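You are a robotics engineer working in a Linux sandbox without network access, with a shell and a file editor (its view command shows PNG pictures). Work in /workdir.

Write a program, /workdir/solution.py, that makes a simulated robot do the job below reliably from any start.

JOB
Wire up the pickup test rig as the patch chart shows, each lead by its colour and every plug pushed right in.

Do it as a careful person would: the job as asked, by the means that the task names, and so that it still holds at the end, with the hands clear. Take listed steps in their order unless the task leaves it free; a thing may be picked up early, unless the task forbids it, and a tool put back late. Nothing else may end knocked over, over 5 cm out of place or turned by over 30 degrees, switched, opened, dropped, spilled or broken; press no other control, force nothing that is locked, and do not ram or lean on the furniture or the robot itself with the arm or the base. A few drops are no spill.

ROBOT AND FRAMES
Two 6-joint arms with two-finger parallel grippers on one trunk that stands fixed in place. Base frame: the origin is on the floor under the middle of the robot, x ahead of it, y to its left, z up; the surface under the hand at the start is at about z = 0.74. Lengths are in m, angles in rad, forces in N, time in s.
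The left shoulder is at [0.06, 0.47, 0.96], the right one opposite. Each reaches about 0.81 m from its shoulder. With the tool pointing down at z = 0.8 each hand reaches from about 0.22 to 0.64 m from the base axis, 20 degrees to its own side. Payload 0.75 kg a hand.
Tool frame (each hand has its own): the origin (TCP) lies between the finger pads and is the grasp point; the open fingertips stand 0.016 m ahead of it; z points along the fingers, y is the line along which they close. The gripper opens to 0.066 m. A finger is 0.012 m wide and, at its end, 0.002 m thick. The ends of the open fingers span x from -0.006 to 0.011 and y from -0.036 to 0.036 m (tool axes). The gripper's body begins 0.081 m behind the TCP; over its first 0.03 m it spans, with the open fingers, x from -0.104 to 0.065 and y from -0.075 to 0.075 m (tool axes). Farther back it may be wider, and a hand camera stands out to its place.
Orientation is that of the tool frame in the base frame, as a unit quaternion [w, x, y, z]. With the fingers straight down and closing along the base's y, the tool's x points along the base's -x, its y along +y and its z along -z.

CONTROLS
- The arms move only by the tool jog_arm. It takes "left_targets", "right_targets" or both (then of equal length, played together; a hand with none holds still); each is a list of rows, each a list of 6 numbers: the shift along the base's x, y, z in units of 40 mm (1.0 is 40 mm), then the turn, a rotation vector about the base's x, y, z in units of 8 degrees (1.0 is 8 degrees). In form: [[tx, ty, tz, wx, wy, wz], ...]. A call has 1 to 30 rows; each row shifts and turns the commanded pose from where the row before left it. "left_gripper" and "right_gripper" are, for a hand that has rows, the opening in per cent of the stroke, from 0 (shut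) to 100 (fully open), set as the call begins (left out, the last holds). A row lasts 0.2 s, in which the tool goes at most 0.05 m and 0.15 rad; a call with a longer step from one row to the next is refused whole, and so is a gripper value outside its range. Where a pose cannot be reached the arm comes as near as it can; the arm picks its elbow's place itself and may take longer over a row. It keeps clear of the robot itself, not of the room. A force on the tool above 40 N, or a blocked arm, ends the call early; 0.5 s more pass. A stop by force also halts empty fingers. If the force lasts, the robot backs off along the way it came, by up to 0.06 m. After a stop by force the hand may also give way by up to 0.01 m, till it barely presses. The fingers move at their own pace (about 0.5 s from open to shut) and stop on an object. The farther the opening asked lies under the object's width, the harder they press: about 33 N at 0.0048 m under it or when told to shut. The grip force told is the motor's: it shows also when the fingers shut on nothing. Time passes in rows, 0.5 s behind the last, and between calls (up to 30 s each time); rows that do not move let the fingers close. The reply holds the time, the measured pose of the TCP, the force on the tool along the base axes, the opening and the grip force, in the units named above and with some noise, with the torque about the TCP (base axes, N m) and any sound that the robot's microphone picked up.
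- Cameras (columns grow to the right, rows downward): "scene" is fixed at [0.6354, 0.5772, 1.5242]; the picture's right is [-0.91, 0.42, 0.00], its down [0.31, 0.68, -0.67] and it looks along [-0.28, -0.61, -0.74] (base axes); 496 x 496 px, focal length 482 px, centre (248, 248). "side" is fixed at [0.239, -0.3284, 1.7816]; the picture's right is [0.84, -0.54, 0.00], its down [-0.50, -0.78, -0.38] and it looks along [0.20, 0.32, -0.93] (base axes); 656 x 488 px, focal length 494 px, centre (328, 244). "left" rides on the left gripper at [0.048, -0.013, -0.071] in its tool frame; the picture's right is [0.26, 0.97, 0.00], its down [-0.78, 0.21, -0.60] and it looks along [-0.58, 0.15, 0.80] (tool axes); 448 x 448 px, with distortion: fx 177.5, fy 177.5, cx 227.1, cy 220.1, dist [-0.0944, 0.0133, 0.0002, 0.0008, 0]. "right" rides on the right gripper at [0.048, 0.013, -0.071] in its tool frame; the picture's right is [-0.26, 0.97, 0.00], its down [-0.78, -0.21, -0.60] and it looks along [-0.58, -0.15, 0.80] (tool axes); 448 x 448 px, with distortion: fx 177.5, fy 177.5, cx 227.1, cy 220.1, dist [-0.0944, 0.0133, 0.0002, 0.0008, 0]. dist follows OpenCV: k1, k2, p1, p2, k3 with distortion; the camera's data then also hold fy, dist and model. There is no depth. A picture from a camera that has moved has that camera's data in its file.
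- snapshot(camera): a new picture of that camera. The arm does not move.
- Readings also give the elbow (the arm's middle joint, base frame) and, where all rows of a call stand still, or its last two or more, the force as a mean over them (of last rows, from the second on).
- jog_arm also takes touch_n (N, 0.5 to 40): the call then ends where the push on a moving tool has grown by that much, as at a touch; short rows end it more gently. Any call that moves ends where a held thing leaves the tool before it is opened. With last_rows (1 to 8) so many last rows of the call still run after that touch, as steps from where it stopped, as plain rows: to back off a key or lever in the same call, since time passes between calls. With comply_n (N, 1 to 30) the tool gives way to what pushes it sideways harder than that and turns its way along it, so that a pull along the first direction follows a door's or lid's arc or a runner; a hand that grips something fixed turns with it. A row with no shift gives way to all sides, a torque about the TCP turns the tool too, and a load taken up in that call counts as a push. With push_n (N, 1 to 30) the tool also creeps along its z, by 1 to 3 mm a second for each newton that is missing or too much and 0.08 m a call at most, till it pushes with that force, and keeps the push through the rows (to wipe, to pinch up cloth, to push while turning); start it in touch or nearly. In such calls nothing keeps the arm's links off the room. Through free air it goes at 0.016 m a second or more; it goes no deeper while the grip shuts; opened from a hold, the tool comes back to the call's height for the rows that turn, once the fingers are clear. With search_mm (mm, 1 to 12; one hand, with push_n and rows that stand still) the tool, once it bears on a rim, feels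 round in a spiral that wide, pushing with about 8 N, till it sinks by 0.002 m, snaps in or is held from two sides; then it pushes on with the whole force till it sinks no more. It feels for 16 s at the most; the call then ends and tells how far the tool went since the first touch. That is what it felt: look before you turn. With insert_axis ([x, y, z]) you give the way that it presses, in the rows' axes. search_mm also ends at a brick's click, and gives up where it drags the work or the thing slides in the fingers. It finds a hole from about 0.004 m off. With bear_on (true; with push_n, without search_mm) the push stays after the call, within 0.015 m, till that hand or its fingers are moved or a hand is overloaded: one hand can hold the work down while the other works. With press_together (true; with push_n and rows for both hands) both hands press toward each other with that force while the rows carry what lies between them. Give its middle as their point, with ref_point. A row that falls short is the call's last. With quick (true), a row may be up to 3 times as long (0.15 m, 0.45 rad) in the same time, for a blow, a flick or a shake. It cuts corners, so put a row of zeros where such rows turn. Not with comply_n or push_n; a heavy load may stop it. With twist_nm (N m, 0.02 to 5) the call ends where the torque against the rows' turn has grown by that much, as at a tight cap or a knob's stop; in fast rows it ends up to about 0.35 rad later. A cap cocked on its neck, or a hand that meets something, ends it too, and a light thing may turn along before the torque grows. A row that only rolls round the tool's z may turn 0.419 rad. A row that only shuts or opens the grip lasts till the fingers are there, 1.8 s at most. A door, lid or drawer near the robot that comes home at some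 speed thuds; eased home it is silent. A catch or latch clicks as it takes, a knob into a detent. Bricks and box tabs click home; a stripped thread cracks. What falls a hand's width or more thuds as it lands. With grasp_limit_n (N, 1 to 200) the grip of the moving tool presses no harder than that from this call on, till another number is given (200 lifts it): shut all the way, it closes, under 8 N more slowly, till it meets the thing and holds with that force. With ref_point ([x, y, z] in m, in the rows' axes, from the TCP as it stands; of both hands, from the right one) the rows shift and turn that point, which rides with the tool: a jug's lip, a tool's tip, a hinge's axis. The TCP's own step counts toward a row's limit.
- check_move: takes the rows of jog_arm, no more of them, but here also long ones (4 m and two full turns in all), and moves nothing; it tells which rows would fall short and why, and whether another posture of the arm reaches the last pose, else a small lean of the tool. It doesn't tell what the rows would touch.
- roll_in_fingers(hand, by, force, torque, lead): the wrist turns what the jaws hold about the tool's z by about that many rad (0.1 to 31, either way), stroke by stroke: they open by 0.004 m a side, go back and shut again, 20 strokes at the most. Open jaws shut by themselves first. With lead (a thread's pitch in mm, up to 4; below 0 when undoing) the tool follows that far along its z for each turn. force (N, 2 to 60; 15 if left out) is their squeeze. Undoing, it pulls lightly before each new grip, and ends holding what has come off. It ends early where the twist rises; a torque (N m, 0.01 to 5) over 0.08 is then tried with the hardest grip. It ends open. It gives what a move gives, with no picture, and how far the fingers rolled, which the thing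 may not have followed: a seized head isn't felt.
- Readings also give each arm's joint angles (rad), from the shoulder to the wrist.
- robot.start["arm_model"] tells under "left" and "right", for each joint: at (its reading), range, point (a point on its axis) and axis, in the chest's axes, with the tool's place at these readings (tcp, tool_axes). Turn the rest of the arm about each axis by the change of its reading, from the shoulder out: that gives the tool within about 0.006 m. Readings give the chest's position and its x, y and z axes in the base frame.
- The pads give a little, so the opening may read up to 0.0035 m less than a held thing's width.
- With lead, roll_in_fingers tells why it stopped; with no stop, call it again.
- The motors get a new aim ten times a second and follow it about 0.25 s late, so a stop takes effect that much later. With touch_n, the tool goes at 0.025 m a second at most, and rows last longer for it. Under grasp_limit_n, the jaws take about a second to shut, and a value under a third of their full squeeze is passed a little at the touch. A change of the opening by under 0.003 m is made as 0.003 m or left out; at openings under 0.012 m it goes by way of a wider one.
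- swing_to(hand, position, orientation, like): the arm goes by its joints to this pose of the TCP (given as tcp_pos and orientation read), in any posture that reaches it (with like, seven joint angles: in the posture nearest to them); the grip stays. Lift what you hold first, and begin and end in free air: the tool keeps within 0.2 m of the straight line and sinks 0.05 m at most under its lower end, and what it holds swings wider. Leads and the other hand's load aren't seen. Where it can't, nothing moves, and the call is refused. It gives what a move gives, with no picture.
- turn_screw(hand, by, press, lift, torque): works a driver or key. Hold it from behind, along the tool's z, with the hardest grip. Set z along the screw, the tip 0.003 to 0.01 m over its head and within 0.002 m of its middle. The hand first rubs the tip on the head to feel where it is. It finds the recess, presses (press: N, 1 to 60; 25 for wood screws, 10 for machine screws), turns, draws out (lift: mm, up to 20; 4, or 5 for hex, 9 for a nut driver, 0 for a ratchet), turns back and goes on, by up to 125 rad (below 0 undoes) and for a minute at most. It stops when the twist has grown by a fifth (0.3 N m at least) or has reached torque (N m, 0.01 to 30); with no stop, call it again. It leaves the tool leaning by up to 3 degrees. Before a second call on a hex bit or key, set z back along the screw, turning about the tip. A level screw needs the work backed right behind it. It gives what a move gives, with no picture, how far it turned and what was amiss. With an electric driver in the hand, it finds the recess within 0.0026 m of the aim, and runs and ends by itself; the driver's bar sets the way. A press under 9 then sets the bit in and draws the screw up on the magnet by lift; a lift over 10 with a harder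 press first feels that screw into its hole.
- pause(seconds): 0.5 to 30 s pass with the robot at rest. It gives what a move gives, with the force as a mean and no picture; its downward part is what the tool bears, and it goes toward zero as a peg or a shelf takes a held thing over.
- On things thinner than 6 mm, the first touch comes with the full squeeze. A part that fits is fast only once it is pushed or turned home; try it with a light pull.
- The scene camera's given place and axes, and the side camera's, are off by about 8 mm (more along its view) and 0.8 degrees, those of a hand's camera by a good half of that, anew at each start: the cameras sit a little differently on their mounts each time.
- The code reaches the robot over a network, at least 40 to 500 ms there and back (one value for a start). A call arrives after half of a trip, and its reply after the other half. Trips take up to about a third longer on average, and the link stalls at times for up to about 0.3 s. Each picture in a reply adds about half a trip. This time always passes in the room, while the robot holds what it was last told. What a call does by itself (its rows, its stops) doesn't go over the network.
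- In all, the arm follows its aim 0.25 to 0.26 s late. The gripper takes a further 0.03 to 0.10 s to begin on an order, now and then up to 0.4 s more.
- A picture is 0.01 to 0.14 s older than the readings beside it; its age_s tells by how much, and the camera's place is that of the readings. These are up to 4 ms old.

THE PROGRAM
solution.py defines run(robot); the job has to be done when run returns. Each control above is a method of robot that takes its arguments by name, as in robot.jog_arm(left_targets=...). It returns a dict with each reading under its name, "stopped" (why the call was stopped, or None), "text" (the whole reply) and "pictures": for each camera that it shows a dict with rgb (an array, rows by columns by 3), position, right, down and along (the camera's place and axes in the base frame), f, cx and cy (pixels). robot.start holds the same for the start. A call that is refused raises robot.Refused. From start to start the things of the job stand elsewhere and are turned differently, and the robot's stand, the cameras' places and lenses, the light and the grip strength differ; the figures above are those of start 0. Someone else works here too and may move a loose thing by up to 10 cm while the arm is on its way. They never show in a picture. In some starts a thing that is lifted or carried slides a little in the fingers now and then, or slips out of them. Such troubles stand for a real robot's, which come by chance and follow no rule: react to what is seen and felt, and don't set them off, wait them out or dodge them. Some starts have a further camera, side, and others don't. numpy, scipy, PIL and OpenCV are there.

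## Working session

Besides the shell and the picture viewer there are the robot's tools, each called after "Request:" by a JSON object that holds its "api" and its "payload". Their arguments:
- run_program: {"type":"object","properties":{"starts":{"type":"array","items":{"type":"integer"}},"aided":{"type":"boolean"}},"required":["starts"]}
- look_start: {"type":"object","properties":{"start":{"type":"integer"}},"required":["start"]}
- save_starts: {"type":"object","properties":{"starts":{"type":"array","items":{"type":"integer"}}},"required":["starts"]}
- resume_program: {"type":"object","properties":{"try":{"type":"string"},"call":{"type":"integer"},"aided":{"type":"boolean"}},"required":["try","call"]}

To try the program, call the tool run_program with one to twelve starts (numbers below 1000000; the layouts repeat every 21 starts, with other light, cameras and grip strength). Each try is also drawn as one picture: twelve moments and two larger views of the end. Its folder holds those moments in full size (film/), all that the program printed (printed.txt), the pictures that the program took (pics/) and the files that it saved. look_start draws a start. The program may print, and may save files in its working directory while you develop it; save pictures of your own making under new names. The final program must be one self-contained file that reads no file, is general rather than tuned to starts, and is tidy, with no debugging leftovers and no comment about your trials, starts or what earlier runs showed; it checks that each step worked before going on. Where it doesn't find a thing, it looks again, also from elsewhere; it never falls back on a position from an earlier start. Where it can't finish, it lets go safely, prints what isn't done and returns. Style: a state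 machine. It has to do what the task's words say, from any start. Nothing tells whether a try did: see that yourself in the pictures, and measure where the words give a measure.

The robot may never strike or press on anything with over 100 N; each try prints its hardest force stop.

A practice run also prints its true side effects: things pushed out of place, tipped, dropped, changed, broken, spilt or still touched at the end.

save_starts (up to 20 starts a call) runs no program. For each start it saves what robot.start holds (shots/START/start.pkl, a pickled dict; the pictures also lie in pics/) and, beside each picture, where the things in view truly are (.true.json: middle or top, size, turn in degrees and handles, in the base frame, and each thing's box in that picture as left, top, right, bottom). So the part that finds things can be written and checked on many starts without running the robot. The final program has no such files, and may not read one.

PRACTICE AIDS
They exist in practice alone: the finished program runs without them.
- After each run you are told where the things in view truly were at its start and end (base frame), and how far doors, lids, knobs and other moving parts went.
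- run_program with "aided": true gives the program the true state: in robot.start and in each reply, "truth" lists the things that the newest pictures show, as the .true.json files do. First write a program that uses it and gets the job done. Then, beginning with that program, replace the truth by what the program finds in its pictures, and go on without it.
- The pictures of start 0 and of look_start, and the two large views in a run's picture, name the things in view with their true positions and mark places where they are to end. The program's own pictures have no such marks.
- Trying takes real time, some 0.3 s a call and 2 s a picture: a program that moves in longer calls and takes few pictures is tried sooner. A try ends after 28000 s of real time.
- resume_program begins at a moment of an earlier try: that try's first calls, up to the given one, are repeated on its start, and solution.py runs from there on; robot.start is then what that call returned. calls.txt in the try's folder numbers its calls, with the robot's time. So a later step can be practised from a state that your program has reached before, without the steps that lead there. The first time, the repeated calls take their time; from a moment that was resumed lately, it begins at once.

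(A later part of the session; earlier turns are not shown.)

```bash
cd /workdir; wc -l src/*.py; cat e.py; cat mk.sh; cat src/a_base.py
```

```text
  136 src/a_base.py
  152 src/b_panel.py
  388 src/c_arm.py
  123 src/d_room.py
   70 src/dev.py
  257 src/e_leads.py
   52 src/f_chart.py
  246 src/g_plans.py
  428 src/h_job.py
 1852 total
LIMIT=500
DIAG=truth
STOP=lambda job,state: state.__name__ in('release','recover')
def run(robot):
    _os.makedirs('views',exist_ok=True); begin(robot,'026_start13/ck/76.pkl')
#!/bin/bash
cd /workdir; cat src/[a-z]_*.py src/dev.py $1 > solution.py
"""Wires up the pickup test rig as its patch chart shows."""
from collections import Counter
from functools import lru_cache
from itertools import islice, product

import cv2
import numpy as np
from scipy.ndimage import map_coordinates
from scipy.optimize import least_squares
from scipy.spatial.transform import Rotation

# ---------------------------------------------------------------- geometry

UP = np.array([0.0, 0.0, 1.0])
rad = np.radians
norm = np.linalg.norm


def rot(vector):
    return cv2.Rodrigues(np.asarray(vector, float))[0]


def rotvec(matrix):
    return Rotation.from_matrix(matrix).as_rotvec()


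def rot_y(angle):
    c, s = np.cos(angle), np.sin(angle)
    return np.array([[c, 0, s], [0, 1, 0], [-s, 0, c]])


def rot_z(angle):
    c, s = np.cos(angle), np.sin(angle)
    return np.array([[c, -s, 0], [s, c, 0], [0, 0, 1]])


def unit(vector):
    return vector / (norm(vector, axis=-1, keepdims=True) + 1e-12)


def wrap(angle):
    return (angle + np.pi) % (2 * np.pi) - np.pi


def heading(yaw):
    return np.array([np.cos(yaw), np.sin(yaw), 0.0])


def leaning(yaw, tilt):
    """Tool axes with the fingers tilted from straight down toward yaw, the camera underneath."""
    return rot_z(yaw) @ rot_y(-tilt) @ np.diag([-1.0, 1.0, -1.0])


def plane_grid(x0, x1, y0, y1, z, step):
    """Points of a level plane, laid out as seen from above with x up and y to the left."""
    xs, ys = np.arange(x1, x0 - step / 2, -step), np.arange(y1, y0 - step / 2, -step)
    return np.stack(np.broadcast_arrays(xs[:, None], ys[None, :], z), -1)


class Camera:
    """A picture with its lens and its place."""

    lenses = {}

    def __init__(self, picture, place=None, axes=None):
        self.picture, self.rgb = picture, picture["rgb"]
        self.place = np.array(picture["position"], float) if place is None else place
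        if axes is None:
            u, _, v = np.linalg.svd(np.array([picture["right"], picture["down"], picture["along"]], float).T)
            axes = u @ v
        self.axes = axes
        self.focal = np.array([picture["f"], picture.get("fy", picture["f"])])
        self.centre = np.array([picture["cx"], picture["cy"]]) - 0.5
        self.dist = np.array(picture.get("dist", np.zeros(5)), float)
        self.size = np.array(self.rgb.shape[1::-1])

    def moved(self, change):
        return Camera(self.picture, self.place + change[:3], rot(change[3:]) @ self.axes)

    def in_frame(self, origin, axes):
        return Camera(self.picture, (self.place - origin) @ axes, axes.T @ self.axes)

    def distort(self, x, y):
        k1, k2, p1, p2, k3 = self.dist
        r = x * x + y * y
        gain = 1 + r * (k1 + r * (k2 + r * k3))
        return x * gain + 2 * p1 * x * y + p2 * (r + 2 * x * x), y * gain + p1 * (r + 2 * y * y) + 2 * p2 * x * y

    def project(self, points):
        local = (np.asarray(points) - self.place) @ self.axes
        depth = np.maximum(local[..., 2], 1e-4)
        x, y = self.distort(np.clip(local[..., 0] / depth, -4, 4), np.clip(local[..., 1] / depth, -4, 4))
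        return np.stack([x, y], -1) * self.focal + self.centre

    def undistort(self, pixels):
        goal = (np.asarray(pixels, float) - self.centre) / self.focal
        x, y = goal[..., 0], goal[..., 1]
        for _ in range(20):
            a, b = self.distort(x, y)
            x, y = x + goal[..., 0] - a, y + goal[..., 1] - b
        return np.stack([x, y, np.ones_like(x)], -1)

    def all_rays(self):
        lens = (*self.focal, *self.centre, *self.dist, *self.size)
        if lens not in self.lenses:
            self.lenses[lens] = unit(self.undistort(np.stack(np.meshgrid(*map(np.arange, self.size)), -1)))
        return self.lenses[lens] @ self.axes.T

    def on_level_rays(self, rays, z):
        return self.place + rays * ((z - self.place[2]) / np.minimum(rays[..., 2], -1e-3))[..., None]

    def on_level(self, pixels, z):
        return self.on_level_rays(unit(self.undistort(pixels)) @ self.axes.T, z)

    def sees(self, points, border=3):
        pixels = self.project(points)
        ahead = (np.asarray(points) - self.place) @ self.axes[:, 2] > 0.015
        return ahead & ((pixels > border) & (pixels < self.size - border - 1)).all(-1)

    def sample(self, points, image=None):
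        pixels = self.project(points).astype(np.float32)
        return cv2.remap(self.rgb if image is None else image, pixels[..., 0], pixels[..., 1], cv2.INTER_LINEAR)


def robust_fit(residuals, start, prior, spread, scales):
    """Gauss-Newton with outlier weights; returns the parameters, their residuals and information."""
    x, stiffness = np.array(start, float), np.diag(1 / np.asarray(spread, float) ** 2)
    for scale in scales:
        r = residuals(x)
        jacobian = np.stack([(residuals(x + e) - r) / 1e-5 for e in np.eye(len(x)) * 1e-5], -1)
        weights = 1 / (scale * (1 + (r / scale) ** 2)) ** 2
        information = jacobian.T @ (jacobian * weights[:, None]) + stiffness
        x -= np.linalg.solve(information, jacobian.T @ (weights * r) + stiffness @ (x - prior))
    return x, residuals(x), information
```

```bash
cd /workdir; cat src/c_arm.py
```

```text
# ---------------------------------------------------------------- the arms

UPPER_ARM = np.array([0.0596, 0.0, 0.3])
FOREARM, HAND = 0.3, 0.1997
ROW_SHIFT, ROW_TURN = 0.04, rad(8)
JOINT_STIFFNESS = np.array([43.0, 265.0, 227.0, 30.0, 65.0, 10.0])
STROKE = 0.066


class Setback(Exception):
    """A step did not go as planned."""


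def finger_sections():
    """Along a finger: z in the tool frame, half its breadth and its thickness."""
    z = np.array([0.015, 0.007, -0.002, -0.013, -0.025, -0.038, -0.052, -0.066])
    return z, np.interp(-z, [-0.016, 0.038, 0.052], [0.006, 0.027, 0.02]), np.minimum(0.002 + 0.44 * (0.015 - z), 0.026)


@lru_cache(None)
def hand_spheres(width, side):
    """Rows of x, y, z and radius in the tool frame, with a margin that grows from the fingertips back."""
    rows = [(k * (half - thick / 2), sign * (width + thick) / 2, z, thick / 2 + 0.07 * (0.015 - z))
            for z, half, thick in zip(*finger_sections()) for k in (-1, 0, 1) for sign in (-1, 1)]
    rows += [(0, y, -0.083, 0.027) for y in np.linspace(-0.06, 0.06, 7)]
    rows += [(x, y, z, 0.023) for x, z in ((-0.098, -0.111), (-0.078, -0.122)) for y in (-0.012, 0.012)]
    rows += [(-0.05, 0, -0.12, 0.022), (-0.012, 0, -0.11, 0.034), (0, 0, -0.15, 0.042), (0, 0, -0.2, 0.04)]
    rows += [(0.054, 0.013 * side, -0.079, 0.015), (0.034, 0.013 * side, -0.083, 0.01)]
    return np.array(rows)


class Arm:
    """One arm: its calibrated kinematics, and moves that allow for the joints' friction.

    Joint vectors and poses are the true ones, that is the readings with the offsets added.
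    """

    def __init__(self, link, name):
        self.link, self.name = link, name
        model = link.reading["arm_model"][name]
        self.side = np.sign(model["axis"][0][2])
        self.shoulder = np.array(model["point"][1]) + np.round(link.reading["chest position"], 2)
        self.limits = np.delete(model["range"], 2, 0).T
        self.offsets, self.mount_error = np.zeros(6), np.zeros(6)
        self.lag, self.aim, self.sent = np.zeros(6), None, None
        self.pin_error = np.zeros(3)
        place, axes = self.read_pose()
        camera = Camera(link.reading["pictures"][name]).in_frame(place, axes)
        self.mount = camera.place, camera.axes

    def chain(self, q):
        """A point on each joint's axis, the axes, and the tool's pose."""
        waist = rot_z(self.side * q[0])
        upper = waist @ rot_y(q[1])
        elbow = self.shoulder + upper @ UPPER_ARM
        fore = upper @ rot_y(q[2])
        wrist = elbow + fore[:, 2] * FOREARM
        rolled = fore @ rot_z(self.side * q[3])
        axes = rolled @ rot_y(q[4]) @ rot_z(self.side * q[5])
        points = np.array([self.shoulder, self.shoulder, elbow, wrist, wrist, wrist])
        spins = np.array([self.side * UP, waist[:, 1], waist[:, 1],
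                          self.side * fore[:, 2], rolled[:, 1], self.side * axes[:, 2]])
        return points, spins, wrist + axes[:, 2] * HAND, axes

    def forward(self, q):
        return self.chain(q)[2:]

    def jacobian(self, q):
        points, spins, place, _ = self.chain(q)
        return np.c_[np.cross(spins, place - points), spins].T

    def inverse(self, place, axes, near=None):
        """The joints for a tool pose, or None; with near, on the wrist's branch nearest to it."""
        reach = place - axes[:, 2] * HAND - self.shoulder
        upper, crook = norm(UPPER_ARM), np.arctan2(UPPER_ARM[0], UPPER_ARM[2])
        cosine = (reach @ reach - upper ** 2 - FOREARM ** 2) / (2 * upper * FOREARM)
        if abs(cosine) > 1:
            return None
        waist, bend = np.arctan2(reach[1], reach[0]), np.arccos(cosine)
        lift = np.arctan2(norm(reach[:2]), reach[2]) - np.arctan2(FOREARM * np.sin(bend), upper + FOREARM * cosine)
        m = (rot_z(waist) @ rot_y(lift + bend)).T @ axes
        q = np.array([self.side * waist, lift - crook, bend + crook, self.side * np.arctan2(m[1, 2], m[0, 2]),
                      np.arccos(np.clip(m[2, 2], -1, 1)), self.side * np.arctan2(m[2, 1], -m[2, 0])])
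        if near is None:
            return q
        flipped = np.r_[q[:3], q[3] + np.pi, -q[4], q[5] + np.pi]
        return min((near + wrap(each - near) for each in (q, flipped)), key=lambda each: norm(each - near))

    def slack(self, q):
        """How far the joints are from their stops, the stretched arm and the straight wrist."""
        if q is None:
            return -1.0
        return min((q - self.limits[0]).min(), (self.limits[1] - q).min(), q[2] - 0.4, abs(q[4]) - 0.1)

    def reading(self, what):
        return self.link.reading[f"{self.name}_{what}"]

    def read_pose(self):
        quaternion = np.roll(self.reading("orientation"), -1)
        return np.array(self.reading("tcp_pos")), Rotation.from_quat(quaternion).as_matrix()

    def read_joints(self, pose=None):
        """The joint readings, sharpened by the steadier reading of the tool's pose."""
        q = raw = np.delete(self.reading("joint angles"), 2)
        place, axes = pose or self.read_pose()
        weights = np.repeat([5.0, 0.3], 3)
        for _ in range(2):
            at, turned = self.forward(q)
            jacobian = self.jacobian(q) * weights[:, None]
            error = np.r_[place - at, rotvec(axes @ turned.T)] * weights
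            q = q + np.linalg.solve(jacobian.T @ jacobian + np.eye(6), jacobian.T @ error + raw - q)
        return q

    @property
    def joints(self):
        return self.read_joints() + self.offsets

    @property
    def pose(self):
        return self.forward(self.joints)

    def camera_pose(self, q, mount_error=None):
        error = self.mount_error if mount_error is None else mount_error
        place, axes = self.forward(q)
        return place + axes @ (self.mount[0] + error[:3]), axes @ rot(error[3:]) @ self.mount[1]

    def look(self):
        """A picture from the hand, with the camera's calibrated place; its joints are the read ones."""
        picture = self.link.call("snapshot", camera=self.name)["pictures"][self.name]
        given = Camera(picture)
        axes = given.axes @ self.mount[1].T
        q = self.read_joints((given.place - axes @ self.mount[0], axes))
        camera = Camera(picture, *self.camera_pose(q + self.offsets))
        camera.arm, camera.joints = self, q
        camera.fingers = self.finger_outlines(*self.forward(q + self.offsets))
        return camera

    def finger_outlines(self, place, axes):
        width = self.reading("gripper_width")
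        corners = np.array([(k * half, width / 2 + out * thick, z) for z, half, thick in zip(*finger_sections())
                            for k in (-1, 0, 1) for out in (0, 1)])
        return [place + (corners * [1, sign, 1]) @ axes.T for sign in (-1, 1)]

    def load(self, q):
        """The torque of the arm's own weight on the shoulder and the elbow."""
        points, spins, place, _ = self.chain(q)
        masses = ((0.8, (points[1] + points[2]) / 2), (0.9, (points[2] + points[3]) / 2), (0.7, (points[3] + place) / 2))
        return [sum(9.81 * m * np.cross(UP, at - points[j]) @ spins[j] for m, at in masses[j - 1:]) for j in (1, 2)]

    def friction(self, q):
        """How far each joint's command runs ahead of it in a slow move."""
        shoulder, elbow = np.abs(self.load(q))
        return np.array([2.4, 9.5 + 1.1 * shoulder, 2.8 + elbow, 2.0, 5.5, 2.0]) / 1000

    def command(self, q, lag):
        shoulder, elbow = self.load(q)
        sag = np.array([0, 0.002 * (shoulder - 6), 0.011 * (elbow - 1.3), 0, -0.012, 0])
        return self.forward(q - self.offsets + lag - sag)

    def send(self, poses, still=0, opening=None, **options):
        """Commands these poses, one a row; tells whether a touch ended the move."""
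        rows = []
        for place, axes in poses:
            shift, turn = place - self.sent[0], rotvec(axes @ self.sent[1].T)
            parts = int(max(norm(shift) / 0.048, norm(turn) / 0.145)) + 1
            rows += [list(np.r_[shift / ROW_SHIFT, turn / ROW_TURN] / parts)] * parts
            self.sent = place, axes
        rows += [[0.0] * 6] * still
        if opening is not None:
            options[f"{self.name}_gripper"] = opening
        for first in range(0, len(rows), 30):
            reply = self.link.call("jog_arm", **{f"{self.name}_targets": rows[first:first + 30]}, **options)
            if reply["stopped"] or "out of reach" in reply["text"]:
                self.lag = np.zeros(6)
                if "touch_n" in options and "as much as was asked" in str(reply["stopped"]):
                    return True
                raise Setback(reply["stopped"] or "a pose was out of reach")
        return False

    def head(self, before, goal):
        """Takes goal as the aim, and lets the command of each joint that has to move run ahead by its friction."""
        self.lag = np.where(abs(goal - before) > 2e-4, np.sign(goal - before) * self.friction(goal), self.lag)
        self.aim = goal

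    def follow(self, path, again=False, **options):
        """Runs through joint vectors. With again it goes on from the last command, so that a move repeats exactly."""
        if not again:
            self.aim = self.joints
            self.sent = self.command(self.aim, self.lag)
        poses = []
        for goal in path:
            self.head(self.aim, goal)
            poses.append(self.command(goal, self.lag))
        return self.send(poses, **options)

    def press(self, path, forces, point):
        """Commands each joint vector of path, and as much beyond it as it takes to push with its force at point."""
        poses = []
        for before, goal, force in zip([path[0], *path], path, forces):
            points, spins = self.chain(goal)[:2]
            self.head(before, goal)
            poses.append(self.command(goal, self.lag + np.cross(spins, point - points) @ force / JOINT_STIFFNESS))
        self.send(poses, still=1)

    def grip(self, opening):
        self.follow([], still=4, opening=opening)
        return self.reading("gripper_width")

    def placed(self, q, place):
        """Joints that put the tool at place with the wrist bent as in q, or None."""
        q = q.copy()
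        for _ in range(12):
            error = place - self.forward(q)[0]
            if norm(error) < 2e-4:
                return q
            step = np.linalg.lstsq(self.jacobian(q)[:3, :3], error, rcond=None)[0]
            q[:3] += step / max(1, norm(step) / 0.3)
        return None

    def spaced(self, start, goal, step):
        """Evenly spaced joint vectors from start to goal, the start left out."""
        probes = [self.forward(q) for q in np.linspace(start, goal, 5)]
        longest = max(max(norm(b[0] - a[0]) / step, norm(rotvec(b[1] @ a[1].T)) / 0.13) for a, b in zip(probes, probes[1:]))
        count = int(max(4 * longest, abs(goal - start).max() / 0.15)) + 1
        return list(np.linspace(start, goal, count + 1)[1:])

    def blend(self, start, goal, step):
        """Like spaced, but with the tool on a straight line as far as the arm reaches it."""
        path, ends = self.spaced(start, goal, step), (self.forward(start)[0], self.forward(goal)[0])
        line = [self.placed(q, place) for q, place in zip(path, np.linspace(*ends, len(path) + 1)[1:])]
        return line if all(self.slack(q) > -0.05 for q in line) else path

    def line(self, start, place, axes=None, step=0.02):
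        """Joint vectors that carry the tool along a line, turning evenly, or None where that is out of reach."""
        p0, r0 = self.forward(start)
        turn = np.zeros(3) if axes is None else rotvec(axes @ r0.T)
        count = int(max(norm(place - p0) / step, norm(turn) / 0.12)) + 1
        path = [start]
        for share in np.arange(1, count + 1) / count:
            q = self.inverse(p0 + share * (place - p0), rot(share * turn) @ r0, path[-1])
            if self.slack(q) < -0.05:
                return None
            path.append(q)
        return path[1:]

    def move(self, place, axes=None, step=0.02, **options):
        path = self.line(self.joints, place, axes, step)
        if path is None:
            raise Setback("a straight move was out of reach")
        return self.follow(path, **options)

    def locate(self, point):
        place, axes = self.pose
        return place + axes @ point

    def spheres(self, q, width, cargo=()):
        """Centres and radii of spheres that cover the hand, the forearm and the cargo, given in the tool frame."""
        points, _, place, axes = self.chain(q)
        hand = np.vstack([hand_spheres(round(width, 3), self.side), *cargo])
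        forearm = np.linspace(points[3], points[2], 6)[1:]
        return np.r_[place + hand[:, :3] @ axes.T, forearm], np.r_[hand[:, 3], [0.04] * 5]


class Approach:
    """A straight way in for a point of the tool, starting back behind its goal.

    The hand swivels a little about that point on the way, so that no joint sticks. The way then repeats
    closely, and each pass aims off by what the one before it missed.
    """

    def __init__(self, arm, axes, point, back):
        self.arm, self.axes, self.point, self.back = arm, axes, point, back
        self.bias, self.miss, self.passes = np.zeros(3), np.zeros(3), 0
        inverse = np.linalg.pinv(arm.jacobian(arm.joints))
        swivels = [twist * UP + 0.045 * heading(k * np.pi / 6) for twist in (-0.09, -0.05, 0.05, 0.09) for k in range(12)]
        rates = abs(np.array([np.r_[back - np.cross(swivel, axes @ point), swivel] for swivel in swivels]) @ inverse.T)
        self.swivel = swivels[np.argmax(np.minimum(rates.min(1), 0.025) - 0.02 * rates.max(1))]

    def glide(self, goal, shares):
        """Passes through these shares of the way, 1 being its start and 0 the goal; returns how far off it ends."""
        arm, path = self.arm, [self.arm.joints]
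        for share in shares:
            axes = rot(share * self.swivel) @ self.axes
            path.append(arm.inverse(goal + self.bias + share * self.back - axes @ self.point, axes, path[-1]))
            if path[-1] is None:
                raise Setback("an approach was out of reach")
        arm.follow(path[1:], again=self.passes > 0, still=1)
        return goal + shares[-1] * self.back - arm.locate(self.point)

    def line_up(self, goal, share, good):
        """Repeats the way as far as share, till good accepts the miss."""
        for _ in range(5):
            self.bias += np.clip(self.miss * (0.9 if self.passes == 1 else 0.7), -0.005, 0.005)
            self.miss = self.glide(goal, [1, *np.linspace(1, share, 5)])
            self.passes += 1
            if good(self.miss):
                break
        return self.miss


class Link:
    """The robot, with its newest readings."""

    def __init__(self, robot):
        self.robot, self.reading = robot, dict(robot.start)
        self.snaps = 0

    def call(self, control, **arguments):
        reply = getattr(self.robot, control)(**arguments)
        self.reading.update({key: value for key, value in reply.items() if key != "pictures"})
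        self.snaps += "snap" in str(reply.get("heard"))
        return reply


class Calibration:
    """Joint offsets, camera mounts and the rig's pose, fitted to the hands' views of the panel."""

    SPREAD = np.r_[0.03, 0.015, 0.015, 0.06, 0.04, 0.06, [0.005] * 3, [0.008] * 3]
    MODEL_NOISE = np.diag(np.repeat([0.0003, 0.0012], 3) ** 2)

    def __init__(self, arms, table):
        self.arms, self.views = arms, []
        self.rig = np.array([0.5, -0.07, table + RIG_HEIGHT, 0.0])
        self.panel_z = self.rig[2]

    def on_panel(self, camera, rig=None):
        rig = self.rig if rig is None else rig
        return camera.in_frame(rig[:3], rot_z(rig[3]))

    def to_base(self, point):
        return self.rig[:3] + rot_z(self.rig[3]) @ point

    def follow_rig(self, camera):
        """Checks the rig's place in a picture that should show it well; tells whether it has moved."""
        expected = self.on_panel(camera)
        near = norm(LINE_POINTS - expected.place, axis=1) < 0.3
        if (expected.sees(LINE_POINTS, 20) & near).sum() < 120 or expected.place[2] < 0.09:
            return False
        found = track_panel(expected, (), (0.004, 0.01))
        for rig in () if found else search_panel(camera, self.rig[2])[:12:3]:
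            found = found or track_panel(self.on_panel(camera, rig), (12, 5), (0.004, 0.02))
        if not found:
            return False
        seen, turn = found[0], camera.axes @ found[0].axes.T
        spot = np.r_[seen.place[:2].clip(-RIG_HALF, RIG_HALF), 0]
        yaw, there = np.arctan2(turn[1, 0], turn[0, 0]), camera.place + turn @ (spot - seen.place)
        if norm((there - self.to_base(spot))[:2]) < 0.004 and abs(yaw - self.rig[3]) < 0.02:
            return False
        self.rig = np.r_[(there - rot_z(yaw) @ spot)[:2], self.rig[2], yaw]
        return True

    def count(self, arm):
        return sum(view[0] is arm for view in self.views)

    def add(self, arm, camera):
        """Takes a picture into the fit; tells whether it showed the panel."""
        known = self.count(arm)
        guesses = [self.rig] if known else search_panel(camera, self.rig[2])[:12:3]
        for rig in guesses:
            reaches = (28, 12, 5) if known < 3 else (12, 5)
            found = track_panel(self.on_panel(camera, rig), reaches, (0.01, 0.06))
            if found:
                if not self.views:
                    self.rig = rig
                seen, information = found
                weight = np.linalg.cholesky(np.linalg.inv(np.linalg.inv(information) + self.MODEL_NOISE)).T
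                self.views.append((arm, camera.joints, seen.place, seen.axes, weight))
                self.fit()
                return True
        return False

    def fit(self):
        def residuals(x):
            turn, errors = rot_z(x[3]), [x[4:] / np.tile(self.SPREAD, len(self.arms)), [(x[2] - self.panel_z) / 0.004]]
            for arm, q, place, axes, weight in self.views:
                own = x[4:].reshape(-1, 12)[self.arms.index(arm)]
                at, turned = arm.camera_pose(q + own[:6], own[6:])
                errors.append(weight @ np.r_[(at - x[:3]) @ turn - place, rotvec(turn.T @ turned @ axes.T)])
            return np.concatenate(errors)

        start = np.concatenate([self.rig] + [np.r_[arm.offsets, arm.mount_error] for arm in self.arms])
        result = least_squares(residuals, start, loss="soft_l1", f_scale=3, x_scale=0.01, ftol=1e-4)
        self.rig = result.x[:4]
        for arm, own in zip(self.arms, result.x[4:].reshape(-1, 12)):
            arm.offsets, arm.mount_error = own[:6], own[6:]
        return result
```

```bash
cd /workdir; cat src/g_plans.py
```

```text
# ---------------------------------------------------------------- plans

GRIP_ALONG = -0.0015
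PICK_OPENING, RELEASE_OPENING = 38, 32
DIRECT_TILTS = rad(np.array([42, 32, 22, 37, 47, 27, 52]))
ROLLS = rad(np.array(sorted(range(-165, 181, 15), key=abs)))
CORD_REACH = 0.205
HOVER = 0.02
HANG_DROP, HANG_AHEAD = 0.185, 0.035


class Grasp:
    """How a hand takes a plug: with the fingers tilted toward its pin, and the camera on the pin's side unless flipped."""

    def __init__(self, arm, tilt, flipped=False):
        self.arm, self.tilt = arm, tilt
        self.turn = rot_y(tilt) @ rot_z(np.pi * flipped)
        self.point = (0.016 + 0.006 * abs(np.tan(tilt)) - 0.006 / np.cos(tilt)) * UP
        self.held = Plug(self.point - GRIP_ALONG * self.turn[0], self.turn[0], across=self.turn[1])

    def pose(self, plug):
        axes = plug.axes @ self.turn
        return plug.at(GRIP_ALONG) - axes @ self.point, axes

    def joints(self, room, plug, margin=0.0005):
        """The joints at the grasp and before it, or None where the hand does not get there."""
        place, axes = self.pose(plug)
        if axes[2, 2] > -0.3:
            return None
        shifts = 0.001 * UP - 0.0025 * plug.axes[:, 2], 0.005 * UP - 0.03 * axes[:, 2]
        low, high = (self.arm.inverse(place + shift, axes) for shift in shifts)
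        if min(self.arm.slack(low), self.arm.slack(high)) < 0.05 or abs(low - high).max() > 0.7:
            return None
        if any(room.clearance(self.arm, q, PICK_OPENING / 100 * STROKE) < margin for q in (low, high)):
            return None
        return low, high

    def options(self, room, plug):
        """The plug, rolled to each side from which this grasp gets at it, with the joints there."""
        for roll in ROLLS:
            rolled = plug.rolled(roll)
            poses = self.joints(room, rolled)
            if poses:
                yield rolled, poses[0]


def upright(held, yaw):
    """Tool axes that point the held plug straight down, the fingers toward yaw."""
    axes = leaning(yaw, np.arctan2(held.direction[0], held.direction[2]))
    return rot(np.cross(axes @ held.direction, -UP)) @ axes


class Planner:
    """Rates the ways of bringing a plug to one socket; anchor is the socket that its other end is in, if any."""

    def __init__(self, room, arms, socket, anchor, noise):
        self.room, self.arms, self.socket, self.anchor, self.noise = room, arms, socket, anchor, noise
        self.cord_root = None if anchor is None else room.socket(anchor) + 0.034 * UP
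        grasps = [Grasp(arm, tilt) for tilt, arm in product(DIRECT_TILTS, arms)]
        ways = [(grasp, self.insertion(grasp.arm, grasp.held)) for grasp in grasps]
        self.direct_grasps = [(grasp, way[0] + 3 * abs(grasp.tilt - DIRECT_TILTS[0])) for grasp, way in ways if way]

    def insertion(self, arm, held):
        """The cost and the tool axes of the best way to put a held plug into the socket, or None."""
        room, socket, ways, width = self.room, self.socket, [], RELEASE_OPENING / 100 * STROKE
        for turn in rad(np.arange(-90, 121, 7.5)):
            axes = upright(held, room.yaw + turn)
            place = room.socket(socket) - axes @ held.at(PIN_TIP)
            poses = [arm.inverse(place + shift, axes) for shift in (-PIN_LENGTH * UP, HOVER * UP, -0.04 * axes[:, 2])]
            if min(map(arm.slack, poses)) < 0.06 or np.ptp(poses, axis=0).max() > 0.8:
                continue
            if any(room.clearance(arm, q, width, [socket]) < 0.001 for q in poses):
                continue
            seated = poses[0]
            beside = room.clearance(arm, seated, width, ["rig", socket])
            cost = (0.3 * abs(turn) + 2 * max(0.6 - seated[4], 0) + 2 * max(1.1 - seated[2], 0) + 60 * max(0.012 - beside, 0)
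                    + 2 * max(0.3 - arm.slack(seated), 0) + 4 * room.intrusion(arm, seated, width, [socket]))
            ways.append((cost + self.noise(), axes))
        return min(ways, key=lambda way: way[0]) if ways else None

    def grasp_cost(self, grasp, plug, q, view=None):
        """How awkward, tight and crowded a grasp is."""
        room, arm, width = self.room, grasp.arm, PICK_OPENING / 100 * STROKE
        place, axes = grasp.pose(plug)
        fingers = np.array(list(product((-0.006, 0, 0.006), (-0.016, -0.012, 0.012, 0.016), [0.013])))
        cost = (0.5 * np.arccos(-axes[2, 2]) + 0.5 * abs(plug.axes[2, 1]) + 2 * max(0.3 - arm.slack(q), 0)
                + 60 * max(0.012 - room.clearance(arm, q, width, ["table", "rig"]), 0)
                + 4 * room.intrusion(arm, q, width, [self.anchor]))
        if view:
            cost += 4 * view.clutter(place + fingers @ axes.T) + 3 * (1 - plug.score)
        if self.anchor:
            t = np.linspace(0.15, 0.9, 12)[:, None]
            handles = (plug.at(PLUG_TAIL), plug.at(PLUG_TAIL - 0.1), self.cord_root + 0.1 * UP, self.cord_root)
            cord = sum(weight * t ** k * (1 - t) ** (3 - k) * handle for k, (weight, handle) in enumerate(zip((1, 3, 3, 1), handles)))
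            centres, radii = arm.spheres(q, width)
            cost += 8 * np.maximum(radii + 0.004 - norm(cord[:, None] - centres, axis=2), 0).max(1).sum()
        return cost + self.noise()

    def direct_ways(self, plug, view):
        """Cost, grasp and rolled plug for each way that leads straight into the socket."""
        return [(cost + self.grasp_cost(grasp, rolled, q, view), grasp, rolled, None)
                for grasp, cost in self.direct_grasps for rolled, q in grasp.options(self.room, plug)]

    def effort(self, plug):
        """About what it would cost to take a plug that lay so, and to put it in."""
        grasps = [(grasp, cost) for grasp, cost in self.direct_grasps if grasp.tilt in DIRECT_TILTS[:3]]
        return min([cost + self.grasp_cost(grasp, *option) for grasp, cost in grasps
                    for option in islice(grasp.options(self.room, plug), 1)] + [6])

    def resting_places(self):
        """Poses in front of the rig in which to leave a plug so that it can be taken for the socket; best first."""
        room, places = self.room, []
        if self.anchor:
            anchor = room.socket(self.anchor)
            for reach, yaw in product((0.15, 0.18), rad(np.array([180, 165, 150, 135, -165, -150, -135]))):
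                direction = heading(room.yaw + yaw)
                plug = Plug(anchor + reach * direction + (PLUG_RADIUS - RIG_HEIGHT) * UP, direction)
                cord = np.linspace(anchor, plug.at(PLUG_TAIL), 12) * (1, 1, 0) + (anchor[2] + 0.03) * UP
                crowding = 30 * max(0.035 - room.hard.distance(cord, ["table", "rig", "trimmer 0", "trimmer 1", self.anchor]).min(), 0)
                x, y, _ = room.to_panel(plug.middle)
                if x < -0.125 and abs(y) < 0.14:
                    places.append((crowding + 15 * max(0.06 - reach * abs(np.sin(yaw)), 0), plug))
        else:
            for x, y, way in product((-0.155, -0.175), np.arange(-0.27, 0.3, 0.06), (1, -1)):
                plug = Plug(room.to_base((x, y, PLUG_RADIUS - RIG_HEIGHT)), heading(room.yaw + way * rad(85)))
                places.append((abs(y - SOCKETS[self.socket][1]), plug))
        rated = []
        for cost, plug in places:
            if min(plug.at(PIN_TIP)[0], plug.at(-0.05)[0]) > 0.25:
                tip, likely = plug.at(PIN_TIP), []
                for turn, dip in product((-0.35, 0.35), (0, 0.6) if self.anchor else (0,)):
                    direction = np.cos(dip) * heading(plug.yaw + turn) - np.sin(dip) * UP
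                    likely.append(Plug(tip - PIN_TIP * direction, direction))
                rated.append((cost + np.mean([self.effort(each) for each in likely]), plug))
        say('places', [(round(c, 1), np.round(room.to_panel(p.middle)[:2] * 1000).tolist()) for c, p in sorted(rated, key=lambda place: place[0])[:5]])
        return [plug for _, plug in sorted(rated, key=lambda place: place[0])]

    def rest_for(self, grasp, places):
        """The first of these places that a grasp can reach, with its rank, or None."""
        for rank, place in enumerate(places):
            for rolled, _ in grasp.options(self.room, place):
                return rank, rolled
        return None

    def indirect_ways(self, plugs, view):
        """Cost, grasp, rolled plug and resting place for each way of moving a plug to where it can be taken better."""
        places, ways = self.resting_places(), []
        for arm, tilt, flipped in product(self.arms, rad(np.arange(-45, 46, 15)), (False, True)):
            grasp = Grasp(arm, tilt, flipped)
            options = [option for plug in plugs for option in grasp.options(self.room, plug)]
            rest = options and self.rest_for(grasp, places)
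            for rolled, q in options if rest else ():
                ways.append((self.grasp_cost(grasp, rolled, q, view) + 0.08 * rest[0] + 0.3 * abs(tilt), grasp, rolled, rest[1]))
        return ways


# ---------------------------------------------------------------- putting a plug in

PECKS = np.array([(0, 0), (1.7, 0), (-1.7, 0), (0.6, 1.5), (-0.6, -1.5), (3.4, 0), (-3.4, 0), (-1.4, 1.5), (1.4, -1.5),
                  (2.6, 1.5), (-2.6, -1.5), (5.1, 0), (-5.1, 0)]) / 1000
TWIST = rad(2.5)
PUSHES = ((8, 1, 0), (17, 1, 0), (19, 3, 2), (20, 3, 3), (22, 3, 4), (24, 3, 4))


class Insertion:
    """The held plug's way into its socket: axes is the tool's turn, tip the pin's end in the tool frame."""

    def __init__(self, arm, axes, tip, hole):
        self.arm, self.axes, self.tip, self.hole = arm, axes, tip, hole
        forward = unit(axes[:, 2] * (1, 1, 0))
        self.frame = np.c_[forward, np.cross(UP, forward), UP]
        self.grip = tip + (PIN_TIP - GRIP_ALONG) * UP @ axes
        self.approach = Approach(arm, axes, tip, 0.016 * UP)
        self.targets = [hole + self.frame[:, :2] @ offset for offset in PECKS]
        self.floors, self.centre, self.force, self.trim = [0.0], None, np.zeros(3), np.zeros(3)

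    @property
    def depth(self):
        return self.hole[2] - self.arm.locate(self.tip)[2] - np.median(self.floors)

    def press(self, force, twists=0, lean=0, sway=0):
        """Bears down on the pin while twisting it to and fro so many times.

        The plug can topple in the fingers, and then binds. So the hand also pushes forward with lean, and to and fro with sway.
        """
        arm, here, forward = self.arm, self.arm.locate(self.grip), self.frame[:, 0]
        goal, path = np.r_[self.centre[:2], here[2] - 0.0015], [arm.aim]
        shares = np.linspace(0, 1, 8 * twists + 1) if twists else np.zeros(2)
        for share in shares:
            axes = rot(self.trim + TWIST * np.sin(2 * np.pi * twists * share) * UP) @ self.axes
            path.append(arm.inverse(goal - axes @ self.grip, axes, path[-1]))
            if path[-1] is None:
                raise Setback("the push was out of reach")
        before, self.force = self.force, lean * forward - force * UP
        ramp = np.minimum(np.arange(1, len(shares) + 1) / min(len(shares), 3), 1)[:, None]
        forces = before + ramp * (self.force - before) + sway * np.sin(2 * np.pi * shares)[:, None] * forward
        arm.press(path[1:], forces, arm.locate(self.tip))
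        self.trim = np.clip(self.trim + 0.5 * rotvec(self.axes @ arm.pose[1].T) * (1, 1, 0), -0.03, 0.03)
        say('push', force, twists, round(lean, 1), sway, 'at', np.round((arm.locate(self.grip) - self.hole) @ self.frame * 1000 - (0, 0, 27.5), 1), 'rot', np.round(np.degrees(rotvec(arm.pose[1] @ self.axes.T)) @ self.frame, 1), np.round(arm.reading('force') @ self.frame), arm.link.snaps, DIAG(arm))

    def ease(self):
        """Takes the load off where the hand stands."""
        self.arm.lag, self.trim = np.zeros(6), np.zeros(3)
        self.arm.press([self.arm.joints] * 3, np.outer((0.6, 0.3, 0), self.force), self.arm.locate(self.tip))
        self.force = np.zeros(3)

    def peck(self):
        """Sets the pin down at the next spot; tells whether it went into the socket there."""
        if not self.targets:
            raise Setback("the pin did not find the socket")
        arm, frame, floor = self.arm, self.frame, np.median(self.floors)
        target = self.targets.pop(0)
        goal = target - (floor + 0.003) * UP
        miss = self.approach.line_up(goal, 0.36, lambda miss: (abs(miss @ frame) < (0.001, 0.0008, 0.0015)).all())
        self.approach.glide(goal, (0.27, 0.18, 0.09, 0))
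        say('peck', np.round((target - self.hole) @ frame * 1000, 1), self.approach.passes, 'miss', np.round(miss @ frame * 1000, 1), 'at', np.round((arm.locate(self.tip) - self.hole) @ frame * 1000, 1))
        self.targets = [other for other in self.targets if norm((other - target + miss)[:2]) > 0.0007]
        self.force, self.trim = np.zeros(3), np.zeros(3)
        for force, twists, least in ((4, 0, 0.0009), (4, 1, 0.002), (6, 1, 0.004)):
            self.centre = arm.locate(self.grip)
            self.press(force, twists, 0.05 * force)
            if self.depth > 0.004:
                self.centre = (self.centre + arm.locate(self.grip)) / 2
                error = (self.centre - self.hole) * (1, 1, 0)
                say('PINERR', arm.name, np.round(error @ frame * 1000, 1), 'learnt', np.round(arm.pin_error @ self.axes.T @ frame * 1000, 1), 'pecks', len(self.floors))
                arm.pin_error -= 0.3 * np.clip(error @ self.axes, -0.002, 0.002)
                return True
            if self.depth < least:
                break
        self.floors.append(self.depth + floor)
        return False

    def push(self):
        """Twists the plug in under a growing push; tells whether it snapped home."""
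        link = self.arm.link
        snaps = link.snaps
        bias = 0.05
        for force, twists, sway in PUSHES:
            behind = np.clip((self.centre - self.arm.locate(self.grip)) @ self.frame[:, 0] / 0.022, -0.1, 0.1)
            bias = np.clip(bias + 0.5 * behind, -0.1, 0.15)
            self.press(force, twists, force * (bias + 0.5 * behind), sway)
            if link.snaps > snaps or self.depth > 0.018 or self.depth < 0.005:
                break
        self.ease()
        return link.snaps > snaps
```

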